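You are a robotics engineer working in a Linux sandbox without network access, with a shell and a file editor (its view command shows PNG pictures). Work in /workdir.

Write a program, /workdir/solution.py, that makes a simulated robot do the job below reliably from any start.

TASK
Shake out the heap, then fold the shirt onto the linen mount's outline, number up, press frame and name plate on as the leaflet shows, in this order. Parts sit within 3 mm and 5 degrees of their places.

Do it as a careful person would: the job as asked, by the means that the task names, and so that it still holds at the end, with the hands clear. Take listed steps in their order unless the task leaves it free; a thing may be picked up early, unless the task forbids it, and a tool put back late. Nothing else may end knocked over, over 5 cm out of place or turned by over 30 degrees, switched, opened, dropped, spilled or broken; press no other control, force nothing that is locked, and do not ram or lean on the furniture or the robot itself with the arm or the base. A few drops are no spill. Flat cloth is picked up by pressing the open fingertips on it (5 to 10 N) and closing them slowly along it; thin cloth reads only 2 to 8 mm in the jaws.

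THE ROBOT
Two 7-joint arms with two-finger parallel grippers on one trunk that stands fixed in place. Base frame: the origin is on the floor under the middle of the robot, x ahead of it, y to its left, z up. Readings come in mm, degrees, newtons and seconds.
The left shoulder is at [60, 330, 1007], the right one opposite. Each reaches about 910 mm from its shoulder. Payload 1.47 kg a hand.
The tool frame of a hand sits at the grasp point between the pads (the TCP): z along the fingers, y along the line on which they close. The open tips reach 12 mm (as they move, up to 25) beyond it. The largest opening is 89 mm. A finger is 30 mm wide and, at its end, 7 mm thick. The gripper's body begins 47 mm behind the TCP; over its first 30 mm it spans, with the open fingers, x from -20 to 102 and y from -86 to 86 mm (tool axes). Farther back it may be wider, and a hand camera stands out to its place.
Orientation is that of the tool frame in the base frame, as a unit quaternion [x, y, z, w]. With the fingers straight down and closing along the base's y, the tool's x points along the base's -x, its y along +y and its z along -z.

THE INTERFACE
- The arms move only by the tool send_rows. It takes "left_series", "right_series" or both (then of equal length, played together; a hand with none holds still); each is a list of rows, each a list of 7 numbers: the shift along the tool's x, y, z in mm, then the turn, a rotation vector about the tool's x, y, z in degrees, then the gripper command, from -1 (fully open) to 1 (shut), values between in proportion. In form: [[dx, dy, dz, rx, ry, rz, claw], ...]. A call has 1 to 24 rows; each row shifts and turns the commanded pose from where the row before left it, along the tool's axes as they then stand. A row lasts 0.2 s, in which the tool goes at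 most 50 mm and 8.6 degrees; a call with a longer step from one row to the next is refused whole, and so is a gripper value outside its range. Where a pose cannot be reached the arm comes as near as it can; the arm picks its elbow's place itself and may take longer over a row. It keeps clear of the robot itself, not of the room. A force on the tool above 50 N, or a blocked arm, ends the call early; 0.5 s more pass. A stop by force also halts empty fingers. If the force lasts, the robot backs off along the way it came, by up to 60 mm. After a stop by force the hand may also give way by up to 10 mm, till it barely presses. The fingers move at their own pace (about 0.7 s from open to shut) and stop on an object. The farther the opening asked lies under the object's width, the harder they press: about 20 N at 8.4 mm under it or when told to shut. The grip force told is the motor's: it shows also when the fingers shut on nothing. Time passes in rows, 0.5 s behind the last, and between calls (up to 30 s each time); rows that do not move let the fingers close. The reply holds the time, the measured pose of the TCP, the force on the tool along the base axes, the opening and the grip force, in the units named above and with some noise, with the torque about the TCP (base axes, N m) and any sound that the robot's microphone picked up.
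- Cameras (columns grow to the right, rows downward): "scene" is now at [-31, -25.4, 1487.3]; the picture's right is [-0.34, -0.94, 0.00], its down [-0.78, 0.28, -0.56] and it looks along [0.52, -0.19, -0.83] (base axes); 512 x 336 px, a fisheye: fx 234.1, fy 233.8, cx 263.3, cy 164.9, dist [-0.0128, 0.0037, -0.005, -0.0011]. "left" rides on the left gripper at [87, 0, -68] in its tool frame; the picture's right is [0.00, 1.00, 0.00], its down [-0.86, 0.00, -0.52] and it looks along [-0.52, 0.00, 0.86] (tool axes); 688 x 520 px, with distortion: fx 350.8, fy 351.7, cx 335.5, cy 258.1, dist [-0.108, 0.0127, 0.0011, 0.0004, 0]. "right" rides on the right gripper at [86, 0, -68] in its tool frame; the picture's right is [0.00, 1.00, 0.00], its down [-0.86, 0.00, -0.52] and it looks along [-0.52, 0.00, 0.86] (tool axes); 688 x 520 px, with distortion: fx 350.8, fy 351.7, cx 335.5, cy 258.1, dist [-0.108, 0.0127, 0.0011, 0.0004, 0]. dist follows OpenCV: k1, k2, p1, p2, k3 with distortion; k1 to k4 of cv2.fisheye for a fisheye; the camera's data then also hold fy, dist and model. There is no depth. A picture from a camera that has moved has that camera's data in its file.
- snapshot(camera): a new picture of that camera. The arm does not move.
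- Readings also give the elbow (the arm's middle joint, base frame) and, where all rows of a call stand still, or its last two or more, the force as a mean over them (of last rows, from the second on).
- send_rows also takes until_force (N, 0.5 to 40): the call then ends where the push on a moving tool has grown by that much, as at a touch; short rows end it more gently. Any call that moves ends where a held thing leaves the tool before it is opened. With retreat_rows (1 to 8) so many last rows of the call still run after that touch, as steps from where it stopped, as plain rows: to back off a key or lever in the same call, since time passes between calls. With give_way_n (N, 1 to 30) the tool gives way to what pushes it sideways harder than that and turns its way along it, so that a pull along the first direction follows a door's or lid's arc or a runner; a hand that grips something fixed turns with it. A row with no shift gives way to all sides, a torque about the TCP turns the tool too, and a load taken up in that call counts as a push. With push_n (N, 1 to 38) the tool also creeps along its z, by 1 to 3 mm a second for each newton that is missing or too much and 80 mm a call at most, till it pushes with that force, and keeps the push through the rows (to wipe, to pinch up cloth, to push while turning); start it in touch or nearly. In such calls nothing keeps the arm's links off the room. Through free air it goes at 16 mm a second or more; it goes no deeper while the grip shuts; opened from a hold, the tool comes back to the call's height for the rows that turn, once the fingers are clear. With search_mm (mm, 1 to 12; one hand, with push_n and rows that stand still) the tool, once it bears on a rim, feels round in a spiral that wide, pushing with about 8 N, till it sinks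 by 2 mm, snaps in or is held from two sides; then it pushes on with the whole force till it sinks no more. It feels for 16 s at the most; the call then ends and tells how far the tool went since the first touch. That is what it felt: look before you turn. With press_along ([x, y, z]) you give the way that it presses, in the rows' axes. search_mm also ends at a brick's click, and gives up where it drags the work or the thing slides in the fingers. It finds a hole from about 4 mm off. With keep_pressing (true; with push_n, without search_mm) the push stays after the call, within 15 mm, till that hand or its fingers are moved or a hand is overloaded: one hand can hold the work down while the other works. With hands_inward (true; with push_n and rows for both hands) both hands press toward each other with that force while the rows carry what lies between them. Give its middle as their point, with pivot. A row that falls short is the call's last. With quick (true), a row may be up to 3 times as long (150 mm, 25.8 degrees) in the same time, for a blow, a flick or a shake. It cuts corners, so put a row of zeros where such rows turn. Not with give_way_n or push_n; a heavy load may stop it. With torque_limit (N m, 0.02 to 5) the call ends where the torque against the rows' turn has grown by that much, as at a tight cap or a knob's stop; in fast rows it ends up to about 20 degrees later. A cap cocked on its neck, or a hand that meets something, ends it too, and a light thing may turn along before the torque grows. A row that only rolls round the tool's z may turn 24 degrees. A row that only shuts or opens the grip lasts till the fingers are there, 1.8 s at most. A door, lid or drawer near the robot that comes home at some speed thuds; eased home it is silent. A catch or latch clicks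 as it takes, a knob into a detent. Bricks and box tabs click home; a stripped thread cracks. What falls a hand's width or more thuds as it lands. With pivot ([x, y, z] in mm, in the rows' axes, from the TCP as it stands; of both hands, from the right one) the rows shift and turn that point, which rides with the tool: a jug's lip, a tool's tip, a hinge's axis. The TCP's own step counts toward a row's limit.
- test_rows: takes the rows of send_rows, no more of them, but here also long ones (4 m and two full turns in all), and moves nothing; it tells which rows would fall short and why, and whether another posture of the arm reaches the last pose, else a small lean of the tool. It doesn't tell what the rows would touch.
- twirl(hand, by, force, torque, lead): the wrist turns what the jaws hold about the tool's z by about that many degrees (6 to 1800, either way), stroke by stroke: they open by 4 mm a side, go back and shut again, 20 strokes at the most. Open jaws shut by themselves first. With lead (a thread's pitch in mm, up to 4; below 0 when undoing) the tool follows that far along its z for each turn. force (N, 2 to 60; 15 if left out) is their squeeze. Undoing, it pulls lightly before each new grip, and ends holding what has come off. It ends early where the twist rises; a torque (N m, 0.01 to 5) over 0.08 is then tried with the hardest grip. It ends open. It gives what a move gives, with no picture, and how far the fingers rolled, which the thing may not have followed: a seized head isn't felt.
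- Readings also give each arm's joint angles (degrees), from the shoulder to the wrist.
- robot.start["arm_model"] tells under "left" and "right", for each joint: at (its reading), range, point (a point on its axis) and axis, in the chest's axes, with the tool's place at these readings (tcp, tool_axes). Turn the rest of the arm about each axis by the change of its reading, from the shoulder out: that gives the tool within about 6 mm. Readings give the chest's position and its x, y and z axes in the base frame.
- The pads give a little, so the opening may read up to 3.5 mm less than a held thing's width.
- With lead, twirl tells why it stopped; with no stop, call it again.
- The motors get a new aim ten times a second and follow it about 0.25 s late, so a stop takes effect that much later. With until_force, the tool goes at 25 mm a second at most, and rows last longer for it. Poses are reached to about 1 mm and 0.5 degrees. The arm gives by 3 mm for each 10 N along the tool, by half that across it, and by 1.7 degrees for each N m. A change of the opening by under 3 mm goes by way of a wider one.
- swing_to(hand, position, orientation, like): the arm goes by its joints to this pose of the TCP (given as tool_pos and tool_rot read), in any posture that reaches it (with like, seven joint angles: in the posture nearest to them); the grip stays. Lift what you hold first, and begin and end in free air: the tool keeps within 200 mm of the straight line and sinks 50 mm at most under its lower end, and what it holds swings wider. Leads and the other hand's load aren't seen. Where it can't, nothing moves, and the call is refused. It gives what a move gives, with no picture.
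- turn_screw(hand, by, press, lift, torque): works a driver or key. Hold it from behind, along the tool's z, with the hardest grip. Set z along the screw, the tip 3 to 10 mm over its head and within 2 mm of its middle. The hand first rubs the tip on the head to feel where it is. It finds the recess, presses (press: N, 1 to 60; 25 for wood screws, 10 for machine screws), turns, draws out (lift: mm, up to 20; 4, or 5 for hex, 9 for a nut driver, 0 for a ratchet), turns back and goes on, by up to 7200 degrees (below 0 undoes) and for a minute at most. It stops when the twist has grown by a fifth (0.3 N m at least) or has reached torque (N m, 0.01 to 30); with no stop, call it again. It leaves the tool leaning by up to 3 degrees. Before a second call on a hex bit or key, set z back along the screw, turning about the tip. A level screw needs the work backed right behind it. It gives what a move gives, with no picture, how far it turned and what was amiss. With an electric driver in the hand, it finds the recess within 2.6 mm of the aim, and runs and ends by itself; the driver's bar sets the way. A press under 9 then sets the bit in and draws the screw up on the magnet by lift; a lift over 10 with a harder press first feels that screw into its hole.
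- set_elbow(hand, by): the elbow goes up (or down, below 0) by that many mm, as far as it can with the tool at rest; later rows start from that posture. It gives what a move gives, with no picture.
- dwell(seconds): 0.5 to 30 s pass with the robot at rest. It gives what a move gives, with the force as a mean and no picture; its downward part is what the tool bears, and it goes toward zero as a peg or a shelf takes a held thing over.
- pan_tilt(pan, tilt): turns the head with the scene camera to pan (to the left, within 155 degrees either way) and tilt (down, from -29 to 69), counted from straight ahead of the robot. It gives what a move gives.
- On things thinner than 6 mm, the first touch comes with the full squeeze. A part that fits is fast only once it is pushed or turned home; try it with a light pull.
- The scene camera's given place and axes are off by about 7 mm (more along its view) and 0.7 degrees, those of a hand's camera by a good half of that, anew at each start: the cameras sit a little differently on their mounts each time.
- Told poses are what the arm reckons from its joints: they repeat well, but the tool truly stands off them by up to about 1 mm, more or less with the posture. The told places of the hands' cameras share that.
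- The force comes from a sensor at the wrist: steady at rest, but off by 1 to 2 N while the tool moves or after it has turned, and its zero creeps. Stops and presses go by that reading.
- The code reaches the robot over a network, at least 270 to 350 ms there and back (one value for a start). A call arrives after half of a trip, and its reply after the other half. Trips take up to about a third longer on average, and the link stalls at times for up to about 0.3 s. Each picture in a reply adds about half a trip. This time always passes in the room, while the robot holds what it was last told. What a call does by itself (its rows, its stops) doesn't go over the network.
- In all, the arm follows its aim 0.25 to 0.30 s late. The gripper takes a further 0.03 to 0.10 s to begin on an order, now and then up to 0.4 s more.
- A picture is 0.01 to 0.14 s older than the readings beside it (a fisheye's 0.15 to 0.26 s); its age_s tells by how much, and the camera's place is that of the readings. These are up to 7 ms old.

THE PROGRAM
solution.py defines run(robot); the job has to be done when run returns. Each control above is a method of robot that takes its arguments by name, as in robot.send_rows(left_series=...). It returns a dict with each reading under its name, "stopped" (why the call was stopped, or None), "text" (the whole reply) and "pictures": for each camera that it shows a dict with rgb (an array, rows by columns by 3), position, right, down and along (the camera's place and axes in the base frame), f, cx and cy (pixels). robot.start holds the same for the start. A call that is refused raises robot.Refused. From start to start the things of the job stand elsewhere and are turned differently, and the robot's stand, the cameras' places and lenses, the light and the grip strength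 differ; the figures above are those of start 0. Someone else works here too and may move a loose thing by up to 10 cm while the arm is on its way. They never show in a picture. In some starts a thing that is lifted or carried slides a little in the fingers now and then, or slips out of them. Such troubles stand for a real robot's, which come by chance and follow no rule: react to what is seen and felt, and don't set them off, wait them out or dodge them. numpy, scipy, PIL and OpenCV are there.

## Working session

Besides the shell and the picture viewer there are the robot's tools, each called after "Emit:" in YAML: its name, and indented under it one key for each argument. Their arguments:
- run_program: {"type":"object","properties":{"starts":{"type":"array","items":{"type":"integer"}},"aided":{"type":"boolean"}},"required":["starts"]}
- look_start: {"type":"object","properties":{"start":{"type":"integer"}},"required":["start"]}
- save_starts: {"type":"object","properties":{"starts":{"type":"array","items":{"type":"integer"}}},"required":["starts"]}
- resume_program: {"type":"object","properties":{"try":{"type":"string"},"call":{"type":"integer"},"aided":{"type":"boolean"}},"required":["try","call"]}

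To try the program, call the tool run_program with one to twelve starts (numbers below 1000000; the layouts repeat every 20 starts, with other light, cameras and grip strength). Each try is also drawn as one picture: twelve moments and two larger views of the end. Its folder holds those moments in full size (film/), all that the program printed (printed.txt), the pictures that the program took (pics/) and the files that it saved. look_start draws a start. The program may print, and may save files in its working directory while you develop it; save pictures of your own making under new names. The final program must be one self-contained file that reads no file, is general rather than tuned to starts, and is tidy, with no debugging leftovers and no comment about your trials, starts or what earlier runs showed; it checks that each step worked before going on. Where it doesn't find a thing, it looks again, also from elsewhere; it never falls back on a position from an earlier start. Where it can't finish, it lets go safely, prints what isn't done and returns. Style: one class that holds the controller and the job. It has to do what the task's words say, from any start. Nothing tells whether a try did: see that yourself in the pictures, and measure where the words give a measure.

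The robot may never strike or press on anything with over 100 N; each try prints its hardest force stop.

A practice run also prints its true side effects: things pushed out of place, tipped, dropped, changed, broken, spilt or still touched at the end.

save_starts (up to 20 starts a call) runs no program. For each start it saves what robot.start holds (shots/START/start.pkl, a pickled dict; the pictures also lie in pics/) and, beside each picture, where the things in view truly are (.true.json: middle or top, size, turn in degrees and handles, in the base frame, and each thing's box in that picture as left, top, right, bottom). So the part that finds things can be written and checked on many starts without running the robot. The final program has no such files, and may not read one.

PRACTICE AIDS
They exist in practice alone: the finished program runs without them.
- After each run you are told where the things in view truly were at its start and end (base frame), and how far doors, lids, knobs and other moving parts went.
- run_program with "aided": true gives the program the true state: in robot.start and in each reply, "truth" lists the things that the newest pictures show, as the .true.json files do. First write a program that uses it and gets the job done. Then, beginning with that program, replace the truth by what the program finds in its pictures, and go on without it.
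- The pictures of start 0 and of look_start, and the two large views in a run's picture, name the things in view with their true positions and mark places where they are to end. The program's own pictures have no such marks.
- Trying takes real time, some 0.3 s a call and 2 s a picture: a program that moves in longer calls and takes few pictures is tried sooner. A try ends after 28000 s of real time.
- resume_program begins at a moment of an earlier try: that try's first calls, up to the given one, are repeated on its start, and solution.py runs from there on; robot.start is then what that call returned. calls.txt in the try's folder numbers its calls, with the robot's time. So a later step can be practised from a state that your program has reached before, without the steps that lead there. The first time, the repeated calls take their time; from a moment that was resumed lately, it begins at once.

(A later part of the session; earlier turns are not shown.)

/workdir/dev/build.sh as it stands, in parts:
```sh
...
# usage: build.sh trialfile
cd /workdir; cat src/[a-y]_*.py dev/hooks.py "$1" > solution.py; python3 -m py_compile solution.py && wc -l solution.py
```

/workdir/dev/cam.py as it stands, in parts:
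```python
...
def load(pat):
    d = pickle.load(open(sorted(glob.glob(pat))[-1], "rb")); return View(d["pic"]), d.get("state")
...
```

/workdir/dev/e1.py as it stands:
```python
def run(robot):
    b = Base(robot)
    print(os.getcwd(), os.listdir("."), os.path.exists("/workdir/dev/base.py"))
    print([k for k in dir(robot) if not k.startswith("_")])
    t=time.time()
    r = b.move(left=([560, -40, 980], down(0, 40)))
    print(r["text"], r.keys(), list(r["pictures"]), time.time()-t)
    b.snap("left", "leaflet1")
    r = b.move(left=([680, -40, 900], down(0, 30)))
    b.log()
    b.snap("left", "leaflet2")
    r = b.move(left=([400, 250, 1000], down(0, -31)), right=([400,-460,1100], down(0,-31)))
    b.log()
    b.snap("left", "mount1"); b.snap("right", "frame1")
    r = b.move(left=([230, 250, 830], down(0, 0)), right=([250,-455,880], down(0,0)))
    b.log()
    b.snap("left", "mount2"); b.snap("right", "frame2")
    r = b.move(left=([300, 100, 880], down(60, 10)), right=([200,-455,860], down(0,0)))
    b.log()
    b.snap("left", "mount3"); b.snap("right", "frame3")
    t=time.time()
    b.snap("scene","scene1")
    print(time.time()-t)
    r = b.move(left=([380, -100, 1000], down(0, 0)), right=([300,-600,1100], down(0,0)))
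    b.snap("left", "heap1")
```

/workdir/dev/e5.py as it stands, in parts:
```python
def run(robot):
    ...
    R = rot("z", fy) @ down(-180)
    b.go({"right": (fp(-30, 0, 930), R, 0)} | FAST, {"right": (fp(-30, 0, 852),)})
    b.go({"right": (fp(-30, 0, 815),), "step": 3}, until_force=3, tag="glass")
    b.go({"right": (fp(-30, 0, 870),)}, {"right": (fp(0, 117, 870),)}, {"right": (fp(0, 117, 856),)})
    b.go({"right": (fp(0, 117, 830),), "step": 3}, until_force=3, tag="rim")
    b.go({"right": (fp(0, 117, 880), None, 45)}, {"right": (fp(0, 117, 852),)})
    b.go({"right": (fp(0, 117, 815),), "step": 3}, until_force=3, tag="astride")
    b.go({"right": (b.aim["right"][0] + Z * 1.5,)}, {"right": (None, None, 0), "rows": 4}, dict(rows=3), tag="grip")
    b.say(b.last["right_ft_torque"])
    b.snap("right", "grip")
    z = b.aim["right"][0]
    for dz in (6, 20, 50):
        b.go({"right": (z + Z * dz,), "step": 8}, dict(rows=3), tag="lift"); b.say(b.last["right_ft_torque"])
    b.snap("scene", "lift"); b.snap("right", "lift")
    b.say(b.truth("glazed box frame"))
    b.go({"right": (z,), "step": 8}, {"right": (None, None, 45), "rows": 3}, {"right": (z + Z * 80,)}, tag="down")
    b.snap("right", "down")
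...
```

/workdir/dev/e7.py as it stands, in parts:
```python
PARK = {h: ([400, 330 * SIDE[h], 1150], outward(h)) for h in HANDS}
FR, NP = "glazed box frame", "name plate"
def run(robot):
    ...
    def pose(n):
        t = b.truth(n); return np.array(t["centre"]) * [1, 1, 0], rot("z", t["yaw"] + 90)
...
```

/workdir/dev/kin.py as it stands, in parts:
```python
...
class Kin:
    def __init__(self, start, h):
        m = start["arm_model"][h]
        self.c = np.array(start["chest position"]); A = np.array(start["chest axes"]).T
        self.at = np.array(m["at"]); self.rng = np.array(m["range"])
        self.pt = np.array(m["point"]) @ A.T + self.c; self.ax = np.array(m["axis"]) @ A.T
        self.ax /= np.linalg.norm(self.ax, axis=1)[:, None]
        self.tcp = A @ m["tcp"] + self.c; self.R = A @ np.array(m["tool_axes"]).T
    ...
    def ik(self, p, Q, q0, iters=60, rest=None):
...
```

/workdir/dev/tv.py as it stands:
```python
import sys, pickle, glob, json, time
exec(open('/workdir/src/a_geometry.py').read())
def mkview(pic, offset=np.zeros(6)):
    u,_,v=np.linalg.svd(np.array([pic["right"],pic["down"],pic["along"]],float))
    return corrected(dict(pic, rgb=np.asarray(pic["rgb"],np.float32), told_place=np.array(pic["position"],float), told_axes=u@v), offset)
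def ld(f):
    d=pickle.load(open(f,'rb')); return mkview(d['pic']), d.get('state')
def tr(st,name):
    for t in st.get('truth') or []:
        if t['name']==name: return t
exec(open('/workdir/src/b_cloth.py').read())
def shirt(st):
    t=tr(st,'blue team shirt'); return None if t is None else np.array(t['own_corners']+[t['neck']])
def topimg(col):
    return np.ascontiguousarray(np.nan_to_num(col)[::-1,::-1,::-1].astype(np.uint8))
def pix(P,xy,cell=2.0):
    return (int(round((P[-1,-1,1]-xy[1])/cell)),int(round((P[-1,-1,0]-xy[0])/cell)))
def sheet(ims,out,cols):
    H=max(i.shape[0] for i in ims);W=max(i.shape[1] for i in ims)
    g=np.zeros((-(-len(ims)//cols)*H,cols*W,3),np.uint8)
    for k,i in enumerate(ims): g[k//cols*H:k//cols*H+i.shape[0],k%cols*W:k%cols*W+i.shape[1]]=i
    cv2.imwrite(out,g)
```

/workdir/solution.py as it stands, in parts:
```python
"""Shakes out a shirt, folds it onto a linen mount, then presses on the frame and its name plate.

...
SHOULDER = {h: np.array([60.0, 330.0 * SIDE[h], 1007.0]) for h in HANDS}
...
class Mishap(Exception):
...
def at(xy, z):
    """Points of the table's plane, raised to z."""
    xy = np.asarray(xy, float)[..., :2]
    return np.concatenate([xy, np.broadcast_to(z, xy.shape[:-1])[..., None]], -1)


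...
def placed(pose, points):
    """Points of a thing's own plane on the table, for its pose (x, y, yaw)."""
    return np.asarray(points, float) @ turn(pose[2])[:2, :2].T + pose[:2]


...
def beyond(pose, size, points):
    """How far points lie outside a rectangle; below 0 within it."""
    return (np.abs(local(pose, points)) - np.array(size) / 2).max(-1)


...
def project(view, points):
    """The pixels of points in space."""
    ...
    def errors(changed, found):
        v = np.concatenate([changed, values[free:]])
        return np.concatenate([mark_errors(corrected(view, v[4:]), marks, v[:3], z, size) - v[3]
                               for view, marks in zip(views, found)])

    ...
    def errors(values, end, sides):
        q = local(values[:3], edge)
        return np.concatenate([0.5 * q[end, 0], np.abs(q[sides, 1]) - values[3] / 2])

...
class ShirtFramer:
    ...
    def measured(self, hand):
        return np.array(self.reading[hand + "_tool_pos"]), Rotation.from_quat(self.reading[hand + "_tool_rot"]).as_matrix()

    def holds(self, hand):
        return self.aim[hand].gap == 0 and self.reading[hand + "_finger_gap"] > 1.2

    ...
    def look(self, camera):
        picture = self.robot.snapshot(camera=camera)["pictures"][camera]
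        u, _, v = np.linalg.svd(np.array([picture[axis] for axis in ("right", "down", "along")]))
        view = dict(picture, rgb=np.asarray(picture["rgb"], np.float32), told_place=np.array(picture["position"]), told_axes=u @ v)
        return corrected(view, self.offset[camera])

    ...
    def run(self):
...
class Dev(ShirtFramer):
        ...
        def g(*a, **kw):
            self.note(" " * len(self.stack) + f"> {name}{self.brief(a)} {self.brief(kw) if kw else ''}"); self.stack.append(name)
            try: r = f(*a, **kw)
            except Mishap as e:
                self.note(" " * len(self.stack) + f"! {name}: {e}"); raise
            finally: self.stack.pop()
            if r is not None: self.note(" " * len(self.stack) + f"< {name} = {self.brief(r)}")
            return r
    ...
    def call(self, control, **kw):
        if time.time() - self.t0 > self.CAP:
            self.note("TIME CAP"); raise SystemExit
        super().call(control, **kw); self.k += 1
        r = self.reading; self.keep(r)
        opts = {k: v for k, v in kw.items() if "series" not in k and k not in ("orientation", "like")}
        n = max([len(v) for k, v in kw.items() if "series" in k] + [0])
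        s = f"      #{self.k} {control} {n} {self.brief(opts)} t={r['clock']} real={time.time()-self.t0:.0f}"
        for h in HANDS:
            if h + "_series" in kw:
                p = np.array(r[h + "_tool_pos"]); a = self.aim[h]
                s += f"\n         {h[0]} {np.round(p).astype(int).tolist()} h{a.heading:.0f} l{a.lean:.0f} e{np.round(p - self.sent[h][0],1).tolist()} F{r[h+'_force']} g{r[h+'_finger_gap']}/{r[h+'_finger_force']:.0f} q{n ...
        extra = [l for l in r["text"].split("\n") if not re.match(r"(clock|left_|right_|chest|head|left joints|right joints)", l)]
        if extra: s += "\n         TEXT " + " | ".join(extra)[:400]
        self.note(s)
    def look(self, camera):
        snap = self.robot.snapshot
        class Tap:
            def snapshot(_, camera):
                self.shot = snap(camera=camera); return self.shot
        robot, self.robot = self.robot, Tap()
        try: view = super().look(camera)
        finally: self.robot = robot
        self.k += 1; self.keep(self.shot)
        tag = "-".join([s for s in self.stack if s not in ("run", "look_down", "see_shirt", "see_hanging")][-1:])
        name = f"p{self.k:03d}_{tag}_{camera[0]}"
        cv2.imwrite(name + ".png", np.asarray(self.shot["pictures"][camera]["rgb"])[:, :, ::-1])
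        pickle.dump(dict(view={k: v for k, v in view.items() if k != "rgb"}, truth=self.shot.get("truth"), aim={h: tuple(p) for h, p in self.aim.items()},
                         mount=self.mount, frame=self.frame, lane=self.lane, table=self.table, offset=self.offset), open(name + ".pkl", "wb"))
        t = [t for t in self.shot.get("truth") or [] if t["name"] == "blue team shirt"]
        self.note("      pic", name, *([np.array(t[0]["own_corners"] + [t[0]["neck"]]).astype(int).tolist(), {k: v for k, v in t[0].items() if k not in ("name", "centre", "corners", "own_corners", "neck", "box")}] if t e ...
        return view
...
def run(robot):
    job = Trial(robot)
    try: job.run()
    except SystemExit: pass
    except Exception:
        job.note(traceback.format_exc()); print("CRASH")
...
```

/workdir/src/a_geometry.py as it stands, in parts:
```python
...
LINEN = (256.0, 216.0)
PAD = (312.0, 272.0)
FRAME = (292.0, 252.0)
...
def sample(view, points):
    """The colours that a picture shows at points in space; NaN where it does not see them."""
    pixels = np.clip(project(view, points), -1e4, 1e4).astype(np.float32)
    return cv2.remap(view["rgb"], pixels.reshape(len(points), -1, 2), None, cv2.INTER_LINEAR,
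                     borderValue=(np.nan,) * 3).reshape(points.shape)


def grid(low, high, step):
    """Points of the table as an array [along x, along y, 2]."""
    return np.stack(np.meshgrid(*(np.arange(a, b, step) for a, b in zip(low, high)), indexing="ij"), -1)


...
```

```bash
cd /workdir; which gcc cc g++ clang tcc; python3 -c "import numba" 2>&1 | tail -1; cat > dev/mock.py <<'E'
"""Crude stand-in for the robot: catches coding and sign errors. usage: mock.py start [init]"""
import sys, os, json, pickle, time, numpy as np, cv2
from scipy.spatial.transform import Rotation as Rot
from scipy.sparse import csr_matrix
from scipy.sparse.csgraph import dijkstra
sys.path.insert(0, '/workdir'); sys.path.insert(0, '/workdir/dev')
import solution as S
from kin import Kin
H = S.HANDS
POLY = np.array([(0,-152),(255,-152),(245,-205),(325,-240),(385,-160),(405,-70),(392,0),(405,70),(385,160),(325,240),(245,205),(255,152),(0,152)], np.float32)
class Sheet:
    def __init__(s, pose):
        from scipy.spatial import Delaunay
        pts = [a + (b - a) * t for a, b in zip(POLY, np.roll(POLY, -1, 0)) for t in np.arange(0, 1, 1 / max(1, round(np.linalg.norm(b - a) / 24)))]
        pts += [(u, v) for i, u in enumerate(np.arange(20, 400, 21)) for v in np.arange(-240 + 12 * (i % 2), 241, 24) if cv2.pointPolygonTest(POLY, (float(u), float(v)), True) > 12]
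        s.uv = np.array(pts, float); T = Delaunay(s.uv).simplices
        s.T = np.array([t for t in T if cv2.pointPolygonTest(POLY, tuple(map(float, s.uv[t].mean(0))), True) > 1])
        E = {tuple(sorted((t[i], t[(i + 1) % 3]))) for t in s.T for i in range(3)}; s.E = np.array(list(E))
        s.L = np.linalg.norm(s.uv[s.E[:, 0]] - s.uv[s.E[:, 1]], axis=1); n = len(s.uv)
        s.D = np.linalg.norm(s.uv[:, None] - s.uv[None], axis=2)
        B = np.argwhere(np.triu((s.D > 35) & (s.D < 50))); s.E = np.vstack([s.E, B]); s.w = np.r_[np.ones(len(s.L)), np.full(len(B), 0.012)]
        s.L = s.D[s.E[:, 0], s.E[:, 1]]; m = len(s.E)
        s.A = csr_matrix((np.r_[np.ones(m), -np.ones(m)], (np.r_[s.E[:, 0], s.E[:, 1]], np.r_[np.arange(m), np.arange(m)])), (n, m))
        s.p = S.at(S.placed(np.array(pose), s.uv), 742.); s.v = np.zeros_like(s.p); s.held = {}; s.awake = 0; s.face = 1; s.layer = np.zeros(n)
        s.marks = [np.linalg.norm(s.uv - q, axis=1).argmin() for q in ((0,-152),(0,152),(325,-240),(325,240),(392,0))]
    def step(s, tips, ground, dt=0.01):
        old = s.p.copy(); s.v *= 0.95; s.v[:, 2] -= 9810 * dt; s.p = s.p + s.v * dt; g = np.minimum(ground(old[:, :2]) + 2, old[:, 2] + 1)
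        for it in range(10):
            d = s.p[s.E[:, 1]] - s.p[s.E[:, 0]]; l = np.linalg.norm(d, axis=1) + 1e-9
            s.p += 0.28 * (s.A @ (d * (s.w * (1 - s.L / l))[:, None]))
            for h, (idx, off) in s.held.items():
                for i, o in zip(idx, off):
                    if i == idx[0]:
                        r = s.p - tips[h]; l = np.linalg.norm(r, axis=1) + 1e-9; s.p -= r * (np.maximum(l - s.D[i] - 10, 0) / l)[:, None]
                s.p[idx] = tips[h] + off
            on = s.p[:, 2] < g; s.p[on, 2] = g[on]
        slip = s.p[on, :2] - old[on, :2]; l = np.linalg.norm(slip, axis=1, keepdims=True) + 1e-9
        s.p[on, :2] -= slip * np.minimum(1, 0.9 / l)
        s.v = (s.p - old) / dt; up = s.p[:, 2] > g + 8; s.clock = getattr(s, 'clock', 0) + dt; s.layer[up] = s.clock
class Robot:
    class Refused(Exception): pass
    def __init__(s, sid, init):
        s.start = pickle.load(open(f'/workdir/shots/{sid%20}/start.pkl', 'rb')); T = {t['name']: t for t in json.load(open(f'/workdir/shots/{sid%20}/pics/000_scene.true.json'))['things']}
        s.mount = np.array([*T['linen mount']['centre'][:2], 0.]); f = T['glazed box frame']; s.frame = np.array([*f['centre'][:2], f['yaw'] + 90])
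        s.pose = {h: (np.array(s.start[h + '_tool_pos']), Rot.from_quat(s.start[h + '_tool_rot']).as_matrix()) for h in H}; s.gap = dict.fromkeys(H, 89.); s.t = 0
        s.scene = pickle.load(open('/workdir/runs/005_start0/p004_start_s.pkl', 'rb'))['pic']; s.kin = {h: Kin(s.start, h) for h in H}; s.q = {h: np.array([10, -20, 0, 110, 0, 90, 95.]) for h in H}
        y = s.mount[1] - 350; s.cloth = c = Sheet({'flat': (690, y, 180), 'up': (300, y, 0), 'down': (300, y, 0), 'heap': (250, y, 10)}[init])
        if init in ('flat', 'down'): c.face = -1
        if init == 'heap':
            c.p[:, 2] += 200; c.held = {'left': ([150], np.zeros((1, 3)))}
            for k in range(300): c.step({'left': np.array([400, y, 1200 - 1.4 * k])}, s.ground)
            c.held = {}
            for k in range(50): c.step({}, s.ground)
    def ground(s, xy):
        return 740 + np.where(S.beyond(s.frame, S.FRAME, xy) < 0, 83, 18 * (S.beyond(s.mount, S.PAD, xy) < 0) + 9 * (S.beyond(s.mount, S.LINEN, xy) < 0))
    def tips(s): return {h: p + 24.5 * R[:, 2] for h, (p, R) in s.pose.items()}
    def truth(s):
        m = s.cloth.p[s.cloth.marks].round().tolist(); return [dict(name='blue team shirt', own_corners=m[:4], neck=m[4])]
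    def reply(s, stopped=None, text=''):
        r = dict(stopped=stopped, text='clock: 0' + text, clock=round(s.t, 1), truth=s.truth())
        for h in H:
            r.update({h + '_tool_pos': s.pose[h][0].tolist(), h + '_tool_rot': Rot.from_matrix(s.pose[h][1]).as_quat().tolist(), h + '_force': [0, 0, 0], h + '_finger_force': 0, h + '_ft_torque': [0, 0, 0],
                      h + '_finger_gap': 5. if h in s.cloth.held else s.gap[h], h + '_joint angles': s.q[h].tolist(), h + '_elbow': [0, 0, 0]})
        return r
    def swing_to(s, hand, position, orientation, like=None):
        s.pose[hand] = np.array(position), Rot.from_quat(orientation).as_matrix(); return s.reply()
    def pan_tilt(s, pan, tilt): return s.reply()
    def dwell(s, seconds): return s.reply()
    def settle(s, before, n=20):
        c = s.cloth; after = s.tips(); s.t += n * 0.01
        if c.held: c.awake = 6
        if c.awake:
            c.awake -= 1
            for k in range(n): c.step({h: before[h] + (after[h] - before[h]) * (k + 1) / n for h in H}, s.ground)
    def send_rows(s, left_series=None, right_series=None, quick=False, until_force=None, push_n=None, **kw):
        ser = {h: v for h, v in (('left', left_series), ('right', right_series)) if v}; json.dumps([ser, kw]); text = ''; c = s.cloth
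        A = np.array(list(ser.values())); k = 3 if quick else 1
        assert A.shape[1] <= 24 and np.linalg.norm(A[..., :3], axis=-1).max() <= 50 * k and np.linalg.norm(A[..., 3:6], axis=-1).max() <= 8.6 * k and not (quick and push_n), A
        if push_n:
            for h in ser:
                p, R = s.pose[h]; t = s.tips()[h]; s.pose[h] = p + R[:, 2] * (t[2] - s.ground(t[:2]) - 3) / -R[2, 2], R
        stopped = None
        for i in range(A.shape[1]):
            before = s.tips()
            for h, rows in ser.items():
                p, R = s.pose[h]; r = np.array(rows[i]); s.pose[h] = p, R = p + R @ r[:3], R @ Rot.from_rotvec(r[3:6], degrees=True).as_matrix(); gap = (1 - r[6]) * 44.5; t = s.tips()[h]
                if gap < 1 and s.gap[h] >= 1:
                    d = np.linalg.norm(c.p - t, axis=1); idx = np.argsort(d)[:(d < 24).sum()]
                    if len(idx): c.held[h] = (idx, (c.p[idx] - t) * 0.6)
                if gap > 10: c.held.pop(h, None)
                s.gap[h] = gap
                span = np.linalg.norm(p - 250 * R[:, 2] - S.SHOULDER[h])
                if not 225 < span < 722: text += f'\nWARN {h} row {i} span {span:.0f}'
                body = np.vstack([p + S.BODY @ R.T, t]); 
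                if (body[:, 2] < s.ground(body[:, :2]) - 1).any(): text += f'\nWARN {h} row {i} hits'
            chains = [np.array([p + R @ q for q in ((0, 0, -60), (60, 0, -75), (0, 45, -65), (0, -45, -65), (0, 0, -150), (0, 0, -250))]) for p, R in s.pose.values()]
            d = np.linalg.norm(chains[0][:, None] - chains[1][None], axis=2).min()
            if d < 100: text += f'\nWARN row {i} hands {d:.0f}'
            s.settle(before)
            if until_force:
                t = s.tips()
                if len(c.held) == 2 and np.linalg.norm(t['left'] - t['right']) > c.D[c.held['left'][0][0], c.held['right'][0][0]] + 10 or any(t[h][2] < s.ground(t[h][:2]) + 1 for h in ser):
                    stopped = 'the force on the tool changed by as much as was asked'; break
        for k in range(4): s.settle(s.tips())
        for h in ser:
            s.q[h], e, a = s.kin[h].ik(*s.pose[h], s.q[h], rest=np.array([10, -20, 0, 110, 0, 90, 0.]))
            if e > 3 or a > 2: text += f'\nWARN {h} ik {e:.0f} {a:.0f}'
        if 'WARN' in text: print(round(s.t), text.replace('\n', '|')[:200])
        return s.reply(stopped, text)
    def snapshot(s, camera):
        if camera == 'scene': pic = dict(s.scene)
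        else:
            p, R = s.pose[camera]; pic = dict(s.start['pictures'][camera], position=p + R @ S.CAMERA, right=R[:, 1], down=R @ [-0.857, 0, -0.515], along=R @ [-0.515, 0, 0.857])
        v = dict(pic, place=np.array(pic['position']), axes=np.array([pic['right'], pic['down'], pic['along']])); im = np.zeros_like(pic['rgb']); im[:] = (120, 140, 120)
        def fill(P, col):
            if ((P - v['place']) @ v['axes'][2] > 30).all():
                q = S.project(v, P)
                if np.ptp(q, axis=0).max() < 900: cv2.fillPoly(im, [np.clip(q * 16, -1e6, 1e6).astype(np.int32)], col, cv2.LINE_AA, 4)
        def rect(pose, size, z, col):
            C = np.array([(1, 1), (1, -1), (-1, -1), (-1, 1)]) * size / 2
            fill(S.at(S.placed(pose, [a + (b - a) * t for a, b in zip(C, np.roll(C, -1, 0)) for t in np.arange(0, 1, .1)]), z), col)
        rect(s.mount, S.PAD, 758., (200, 150, 95)); rect(s.mount, S.LINEN, 767., (190, 170, 135)); rect(s.mount, np.add(S.OUTLINE, 1), 767., (120, 105, 85)); rect(s.mount, np.add(S.OUTLINE, -3), 767., (190, 170, 135))
        for z in np.linspace(751, 823, 12): rect(s.frame, S.FRAME, z, (50, 42, 40))
        rect(s.frame, np.add(S.FRAME, -50), 812., (150, 115, 75))
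        c = s.cloth; P = c.p[c.T]; mid = P.mean(1); n = np.cross(P[:, 1] - P[:, 0], P[:, 2] - P[:, 0]); n /= np.linalg.norm(n, axis=1, keepdims=True) + 1e-9; uv = c.uv[c.T].mean(1)
        front = ((v['place'] - mid) * n).sum(1) * c.face > 0; low = mid[:, 2] < s.ground(mid[:, :2]) + 8
        for k in np.argsort(np.where(low, c.layer[c.T].mean(1) - 1e5, -np.linalg.norm(mid - v['place'], axis=1))):
            white = front[k] and 260 < uv[k, 0] < 330 and abs(uv[k, 1]) < 25
            fill(P[k], (220, 220, 220) if white else tuple(np.array((70, 95, 145.)) * (0.75 + 0.2 * abs(n[k, 2]) + 0.12 * front[k])))
        s.t += 0.4
        return dict(pictures={camera: dict(pic, rgb=im)}, truth=s.truth(), clock=s.t)
if __name__ == '__main__':
    sid = int(sys.argv[1]); d = f'/tmp/mock/m_start{sid}'; os.system(f'rm -rf {d}; mkdir -p {d}'); os.chdir(d)
    S.run(Robot(sid, sys.argv[2]))
E
export OMP_NUM_THREADS=1 OPENBLAS_NUM_THREADS=1; (time timeout 500 python3 dev/mock.py 0 up) > /tmp/m0.txt 2>&1 & (time timeout 500 python3 dev/mock.py 5 flat) > /tmp/m5.txt 2>&1; wait; cat /tmp/m0.txt /tmp/m5.txt; grep -v "^         [lr] \|#" /tmp/mock/m_start0/log.txt | cut -c1-200 | head -80
```

```text
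ModuleNotFoundError: No module named 'numba'

real	0m14.441s
user	0m13.531s
sys	0m0.216s
37 |WARN left row 9 span 756|WARN left row 11 span 756
45 |WARN left row 0 span 723|WARN left row 1 span 732
55 |WARN left row 9 span 757|WARN left row 11 span 757
64 |WARN left row 1 span 727
73 |WARN left row 10 span 758|WARN left row 12 span 758
82 |WARN left row 1 span 728
174 |WARN left row 8 span 756|WARN left row 10 span 756
183 |WARN left row 0 span 723|WARN left row 1 span 732
186 |WARN right row 8 hits
188 |WARN right row 0 hits|WARN right row 1 hits|WARN right row 2 hits|WARN right row 3 hits|WARN right row 4 hits|WARN right row 5 hits|WARN right row 6 hits

real	0m37.524s
user	0m36.713s
sys	0m0.256s
variant True None 50 20 50.0
> run() 
 > unfold_arms() 
 > survey() 
      pic p004_survey_s [[300, -253, 742], [300, 51, 742], [625, -341, 742], [625, 139, 742], [692, -101, 742]] {}
  > search(left,([380.0, 250.0],(420,150),(420,350)),758.0,warmth,(312.0,272.0),24,0.1) 
      pic p006_search_l [[300, -253, 742], [300, 51, 742], [625, -341, 742], [625, 139, 742], [692, -101, 742]] {}
  < search = [382.0, 248.0, 0.0]
  > calibrate(left,[382.0, 248.0, 0.0],767.0,(226.0,186.0),dark_line) 
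      pic p008_calibrate_l [[300, -253, 742], [300, 51, 742], [625, -341, 742], [625, 139, 742], [692, -101, 742]] {}
      pic p010_calibrate_l [[300, -253, 742], [300, 51, 742], [625, -341, 742], [625, 139, 742], [692, -101, 742]] {}
      pic p012_calibrate_l [[300, -253, 742], [300, 51, 742], [625, -341, 742], [625, 139, 742], [692, -101, 742]] {}
  < calibrate = [380.0, 249.0, 0.0]
  > search(right,((420,-432.0),(420,-312.0),(420,-532.0)),823.0,darkness,(292.0,252.0),18.0,0.2) 
      pic p014_search_r [[300, -253, 742], [300, 51, 742], [625, -341, 742], [625, 139, 742], [692, -101, 742]] {}
  < search = [414.0, -462.0, -3.0]
  > calibrate(right,[414.0, -462.0, -3.0],823.0,(292.0,252.0),dark_to_light) 
      pic p016_calibrate_r [[300, -253, 742], [300, 51, 742], [625, -341, 742], [625, 139, 742], [692, -101, 742]] {}
      pic p018_calibrate_r [[300, -253, 742], [300, 51, 742], [625, -341, 742], [625, 139, 742], [692, -101, 742]] {}
      pic p020_calibrate_r [[300, -253, 742], [300, 51, 742], [625, -341, 742], [625, 139, 742], [692, -101, 742]] {}
  < calibrate = [412.0, -461.0, -2.0]
 > shake_out() 
  > see_shirt([420.0, -101.0]) 
      pic p023_shake_out_r [[300, -253, 742], [300, 51, 742], [625, -341, 742], [625, 139, 742], [692, -101, 742]] {}
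      pic p025_shake_out_r [[300, -253, 742], [300, 51, 742], [625, -341, 742], [625, 139, 742], [692, -101, 742]] {}
  < see_shirt = Cloth(A=1389,print=4160)
  > flat_pose(Cloth(A=1389,print=4160)) 
  > hang_by_hem([315.3, 31.5],[314.8, -232.9]) 
   > pinch_pair([315.3, 31.5],[314.8, -232.9]) 
    > pinch({left:[315.3, 31.5],right:[314.8, -232.9]},{left:89.9,right:-90.1},40.0,0.0) 
   > see_hanging((left,right)) 
      pic p029_hang_by_hem_s [[413, -224, 1203], [384, 46, 1200], [374, -224, 874], [380, 9, 874], [406, -100, 832]] {}
   < see_hanging = (420.0,0)
  < hang_by_hem = False
  > lay_face_down() 
  > see_shirt([490.0, -101.0]) 
      pic p032_shake_out_r [[705, -252, 742], [704, 52, 742], [352, -294, 742], [350, 93, 742], [312, -101, 742]] {}
  < see_shirt = Cloth(A=1305,print=0)
  > flat_pose(Cloth(A=1305,print=0)) 
  < flat_pose = [704.0, -99.3, 180.5]
 < shake_out = (Cloth(A=1305,print=0),[704.0, -99.3, 180.5])
 > fold(Cloth(A=1305,print=0),[704.0, -99.3, 180.5]) 
  > fold_side(Cloth(A=1305,print=0),[704.0, -99.3, 180.5],-1) 
   > pinch({left:[361.5, -299.6],right:[675.1, -237.2]},None) 
   > fold_over({left:[359.8, -88.4],right:[674.4, -145.8]}) 
      pic p036_held_s [[700, -150, 742], [704, 54, 742], [366, -87, 752], [352, 91, 742], [315, -104, 742]] {}
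  > see_shirt([501.5, -100.9]) 
      pic p038_fold_r [[683, -169, 742], [705, 54, 742], [400, -19, 742], [352, 91, 742], [315, -104, 742]] {}
  < see_shirt = Cloth(A=959,print=0)
  > fold_side(Cloth(A=959,print=0),[704.0, -99.3, 180.5],1) 
   > pinch({right:[361.8, 93.6],left:[672.9, 39.4]},None) 
   > fold_over({right:[363.4, -113.5],left:[673.6, -54.4]}) 
      pic p042_held_s [[683, -169, 742], [701, -44, 742], [400, -19, 742], [357, -115, 752], [315, -104, 742]] {}
  > see_shirt([501.5, -100.9]) 
      pic p044_fold_r [[683, -169, 742], [676, -33, 742], [400, -19, 742], [387, -174, 742], [316, -103, 742]] {}
  < see_shirt = Cloth(A=619,print=0)
  > fold_hem(Cloth(A=619,print=0),[704.0, -99.3, 180.5]) 
   > pinch_pair([692.3, -52.5],[691.7, -150.0]) {lean:12}
    > pinch({left:[692.3, -52.5],right:[691.7, -150.0]},{left:89.7,right:-90.3},40.0,12) 
   > fold_over({left:[333.8, -50.5],right:[333.3, -148.1]},18) 
      pic p048_held_s [[328, -160, 757], [323, -60, 742], [413, -25, 742], [395, -170, 742], [315, -103, 742]] {}
  < fold_hem = [708.0, -101.4, 179.7]
  > see_shirt([404.3, -99.7],400) 
      pic p050_fold_r [[293, -146, 742], [328, -99, 742], [413, -25, 742], [395, -170, 742], [315, -103, 742]] {}
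  < see_shirt = Cloth(A=355,print=0)
  > turn_onto_mount(Cloth(A=355,print=0),[708.0, -101.4, 179.7]) 
   > pinch_pair([318.8, -46.3],[321.9, -163.4]) {gap:50.0,lean:12}
    > pinch({left:[318.8, -46.3],right:[321.9, -163.4]},{left:91.5,right:-88.5},50.0,12) 
   > see_hanging((left,right)) 
      pic p054_turn_onto_mount_s [[226, 201, 976], [229, 281, 956], [249, 166, 832], [265, 337, 821], [234, 252, 995]] {}
   < see_hanging = (237.0,5589)
      pic p056_held_s [[435, 202, 769], [415, 297, 769], [299, 165, 769], [347, 299, 769], [457, 252, 779]] {}
  > see_shirt([380.0, 249.0],400) 
      pic p058_fold_l [[428, 208, 769], [412, 296, 769], [299, 165, 769], [347, 299, 769], [470, 254, 784]] {}
  < see_shirt = Cloth(A=325,print=2904)which: no gcc in (/usr/local/sbin:/usr/local/bin:/usr/sbin:/usr/bin:/sbin:/bin)
which: no cc in (/usr/local/sbin:/usr/local/bin:/usr/sbin:/usr/bin:/sbin:/bin)
which: no g++ in (/usr/local/sbin:/usr/local/bin:/usr/sbin:/usr/bin:/sbin:/bin)
which: no clang in (/usr/local/sbin:/usr/local/bin:/usr/sbin:/usr/bin:/sbin:/bin)
which: no tcc in (/usr/local/sbin:/usr/local/bin:/usr/sbin:/usr/bin:/sbin:/bin)
```

```bash
cd /workdir; cat > dev/sheet.py <<'E'
"""usage: sheet.py out cols cell files(pkl)...  hand pictures as top views, scene pictures as they are"""
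import sys, pickle, numpy as np, cv2
exec(open('/workdir/dev/tv.py').read())
def ld2(f):
    d=pickle.load(open(f,'rb')); d['view']['rgb']=cv2.imread(f[:-4]+'.png')[:,:,::-1].astype(np.float32); return d['view'],d
def ground(d,xy):
    return 740+np.where(beyond(d['frame'],FRAME,xy)<0,83,18*(beyond(d['mount'],PAD,xy)<0)+9*(beyond(d['mount'],LINEN,xy)<0))
def tile(f,cell,half=(300,330),marks=True):
    v,d=ld2(f)
    if f[-5]=='s' or d['lane'] is None:
        im=cv2.imread(f[:-4]+'.png'); 
        if f[-5]=='s': im=im[:300,90:420]
        im=cv2.resize(im,(int(2*half[1]/cell),int(2*half[0]/cell)),interpolation=cv2.INTER_CUBIC)
    else:
        c=np.array([468 if half[0]>=290 else v['place'][0],v['place'][1]]); P=grid(c-half,c+half,cell)
        im=topimg(sample(v,at(P,(ground(d,P) if beyond(d['mount'],PAD,c)<0 else 740)+3)))
        s=shirt(d)
        if s is not None and marks:
            for k,p in enumerate(s): cv2.putText(im,'hhssn'[k],tuple(np.add(pix(P,p,cell),(-3,3))),0,0.38,(0,255,255))
    p=f.split('/'); cv2.putText(im,p[-2].split('start')[-1]+' '+p[-1][1:-6],(2,12),0,0.42,(255,255,255),1,cv2.LINE_AA)
    return im
if __name__=='__main__':
    import os
    half=tuple(map(int,os.environ.get('HALF','300,330').split(',')))
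    sheet([tile(f,float(sys.argv[3]),half,not os.environ.get('NOMARK')) for f in sys.argv[4:]],sys.argv[1],int(sys.argv[2]))
E
python3 dev/sheet.py /tmp/a.png 8 3 $(ls /tmp/mock/m_start0/p0{2[3-9],[3-9]?}*.pkl /tmp/mock/m_start5/p{02[3-9],0[3-9]?,1??}*.pkl 2>/dev/null | head -56); grep -v "^         [lr] \|#\| pic " /tmp/mock/m_start5/log.txt | cut -c1-170 | sed -n 12,150p
```

```text
  < calibrate = [414.0, -541.1, 10.0]
 > shake_out() 
  > see_shirt([420.0, -191.0]) 
  < see_shirt = Cloth(A=1271,print=0)
  > flat_pose(Cloth(A=1271,print=0)) 
  > hang_by_hem([642.8, -68.7],[642.7, -333.5]) 
   > pinch_pair([642.8, -68.7],[642.7, -333.5]) 
    > pinch({left:[642.8, -68.7],right:[642.7, -333.5]},{left:90.0,right:-90.0},40.0,0.0) 
         TEXT WARN left row 9 span 756 | WARN left row 11 span 756
   > see_hanging((left,right)) 
   < see_hanging = (399.0,36)
  < hang_by_hem = False
  > lay_face_down() 
  > see_shirt([490.0, -191.0]) 
         TEXT WARN left row 0 span 723 | WARN left row 1 span 732
  < see_shirt = Cloth(A=1173,print=0)
  > flat_pose(Cloth(A=1173,print=0)) 
  > hang_by_hem([659.6, -58.6],[665.6, -320.8]) 
   > pinch_pair([659.6, -58.6],[665.6, -320.8]) 
    > pinch({left:[659.6, -58.6],right:[665.6, -320.8]},{left:91.3,right:-88.7},40.0,0.0) 
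         TEXT WARN left row 9 span 757 | WARN left row 11 span 757
   > see_hanging((left,right)) 
   < see_hanging = (423.0,117)
  < hang_by_hem = False
  > lay_face_down() 
  > see_shirt([490.0, -191.0]) 
         TEXT WARN left row 1 span 727
  < see_shirt = Cloth(A=1185,print=0)
  > flat_pose(Cloth(A=1185,print=0)) 
  > hang_by_hem([675.6, -62.9],[681.5, -319.2]) 
   > pinch_pair([675.6, -62.9],[681.5, -319.2]) 
    > pinch({left:[675.6, -62.9],right:[681.5, -319.2]},{left:91.3,right:-88.7},40.0,0.0) 
         TEXT WARN left row 10 span 758 | WARN left row 12 span 758
   > see_hanging((left,right)) 
   < see_hanging = (375.0,315)
  < hang_by_hem = False
  > lay_face_down() 
  > see_shirt([490.0, -191.0]) 
         TEXT WARN left row 1 span 728
  < see_shirt = Cloth(A=1156,print=0)
  > flat_pose(Cloth(A=1156,print=0)) 
  > untangle(Cloth(A=1156,print=0)) 
   > pick_tip(arr(692, 2),arr(692,)) 
   < pick_tip = [679.6, -324.7]
   > pinch({right:[679.6, -324.7]}) 
   > dangle(right) 
    > see_hanging((right)) 
    < see_hanging = (565.0,0)
    > pick_tip(arr(323, 2),arr(323,)) 
    < pick_tip = [403.5, -94.6]
    > pinch({left:[403.5, -94.6]}) 
   < dangle = 530.0
  > stretch_and_lay() 
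  > see_shirt([490.0, -191.0]) 
  < see_shirt = Cloth(A=661,print=0)
  > flat_pose(Cloth(A=661,print=0)) 
  > pinch_far_corners(Cloth(A=661,print=0)) 
   > pick_tip(arr(651, 2),arr(651,)) 
   < pick_tip = [636.3, 26.0]
   > pick_tip(arr(651, 2),arr(651,)) 
   < pick_tip = [653.7, -431.1]
   > pick_tip(arr(651, 2),arr(651,)) 
   < pick_tip = [429.6, -239.1]
  < pinch_far_corners = False
  > untangle(Cloth(A=661,print=0)) 
   > pick_tip(arr(651, 2),arr(651,)) 
   < pick_tip = [653.7, -431.1]
   > pinch({right:[653.7, -431.1]}) 
   > dangle(right) 
    > see_hanging((right)) 
    < see_hanging = (568.0,0)
    > pick_tip(arr(355, 2),arr(355,)) 
    < pick_tip = [434.8, -55.8]
    > pinch({left:[434.8, -55.8]}) 
   < dangle = 533.0
  > stretch_and_lay() 
  > see_shirt([490.0, -191.0]) 
  < see_shirt = Cloth(A=932,print=0)
  > flat_pose(Cloth(A=932,print=0)) 
  > pinch_far_corners(Cloth(A=932,print=0)) 
   > pick_tip(arr(709, 2),arr(709,)) 
   < pick_tip = [653.7, 49.4]
   > pick_tip(arr(709, 2),arr(709,)) 
   < pick_tip = [667.2, -420.8]
   > pick_tip(arr(709, 2),arr(709,)) 
   < pick_tip = [399.3, -295.1]
   > pinch_pair([653.7, 49.4],[399.3, -295.1]) 
    > pinch({left:[653.7, 49.4],right:[399.3, -295.1]},{left:53.6,right:-126.4},40.0,0.0) 
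  < pinch_far_corners = True
  > stretch_and_lay() 
  > see_shirt([490.0, -191.0]) 
  < see_shirt = Cloth(A=960,print=0)
  > flat_pose(Cloth(A=960,print=0)) 
  > hang_by_hem([379.0, -56.5],[376.9, -321.0]) 
   > pinch_pair([379.0, -56.5],[376.9, -321.0]) 
    > pinch({left:[379.0, -56.5],right:[376.9, -321.0]},{left:89.5,right:-90.5},40.0,0.0) 
         TEXT WARN left row 8 span 756 | WARN left row 10 span 756
   > see_hanging((left,right)) 
   < see_hanging = (414.0,0)
  < hang_by_hem = False
  > lay_face_down() 
  > see_shirt([490.0, -191.0]) 
         TEXT WARN left row 0 span 723 | WARN left row 1 span 732
  < see_shirt = Cloth(A=1265,print=0)
  > flat_pose(Cloth(A=1265,print=0)) 
  < flat_pose = [707.7, -197.7, 175.9]
 < shake_out = (Cloth(A=1265,print=0),[707.7, -197.7, 175.9])
 > fold(Cloth(A=1265,print=0),[707.7, -197.7, 175.9]) 
  > fold_side(Cloth(A=1265,print=0),[707.7, -197.7, 175.9],-1) 
   > pinch({right:[426.4, -371.3]},{right:0.0}) 
         TEXT WARN right row 8 hits
         TEXT WARN right row 0 hits | WARN right row 1 hits | WARN right row 2 hits | WARN right row 3 hits | WARN right row 4 hits | WARN right row 5 hits | WARN right r
   > fold_over({right:[441.0, -168.9]}) 
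   > pinch({right:[667.9, -332.4]},{right:0.0}) 
   > fold_over({right:[674.4, -242.1]}) 
  > see_shirt([505.7, -183.1]) 
  < see_shirt = Cloth(A=953,print=0)
  > fold_side(Cloth(A=953,print=0),[707.7, -197.7, 175.9],1) 
   > pinch({left:[355.6, -15.1]},{left:0.0}) 
   > fold_over({left:[346.3, -144.2]}) 
   > pinch({left:[687.0, -68.1]},{left:0.0}) 
   > fold_over({left:[681.8, -139.3]}) 
  > see_shirt([505.7, -183.1]) 
  < see_shirt = Cloth(A=830,print=0)
  > fold_hem(Cloth(A=830,print=0),[707.7, -197.7, 175.9]) 
   > pinch_pair([697.9, -88.5],[683.6, -260.6]) {lean:12}
    > pinch({left:[697.9, -88.5],right:[683.6, -260.6]},{left:85.2,right:-94.8},40.0,12) 
   > fold_over({left:[347.7, -59.2],right:[333.3, -231.3]},18) 
  < fold_hem = [706.7, -175.9, 175.2]
  > see_shirt([404.0, -150.6],400) 
  < see_shirt = Cloth(A=493,print=0)
  > turn_onto_mount(Cloth(A=493,print=0),[706.7, -175.9, 175.2]) 
   > pinch_pair([358.5, -42.0],[318.5, -239.3]) {gap:66.0,lean:12}
    > pinch({left:[358.5, -42.0],right:[318.5, -239.3]},{left:78.5,right:-101.5},66.0,12) 
   > see_hanging((left,right)) 
   < see_hanging = (236.9,0)
  > see_shirt([380.0, 149.0],400) 
  < see_shirt = Cloth(A=579,print=0)
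```

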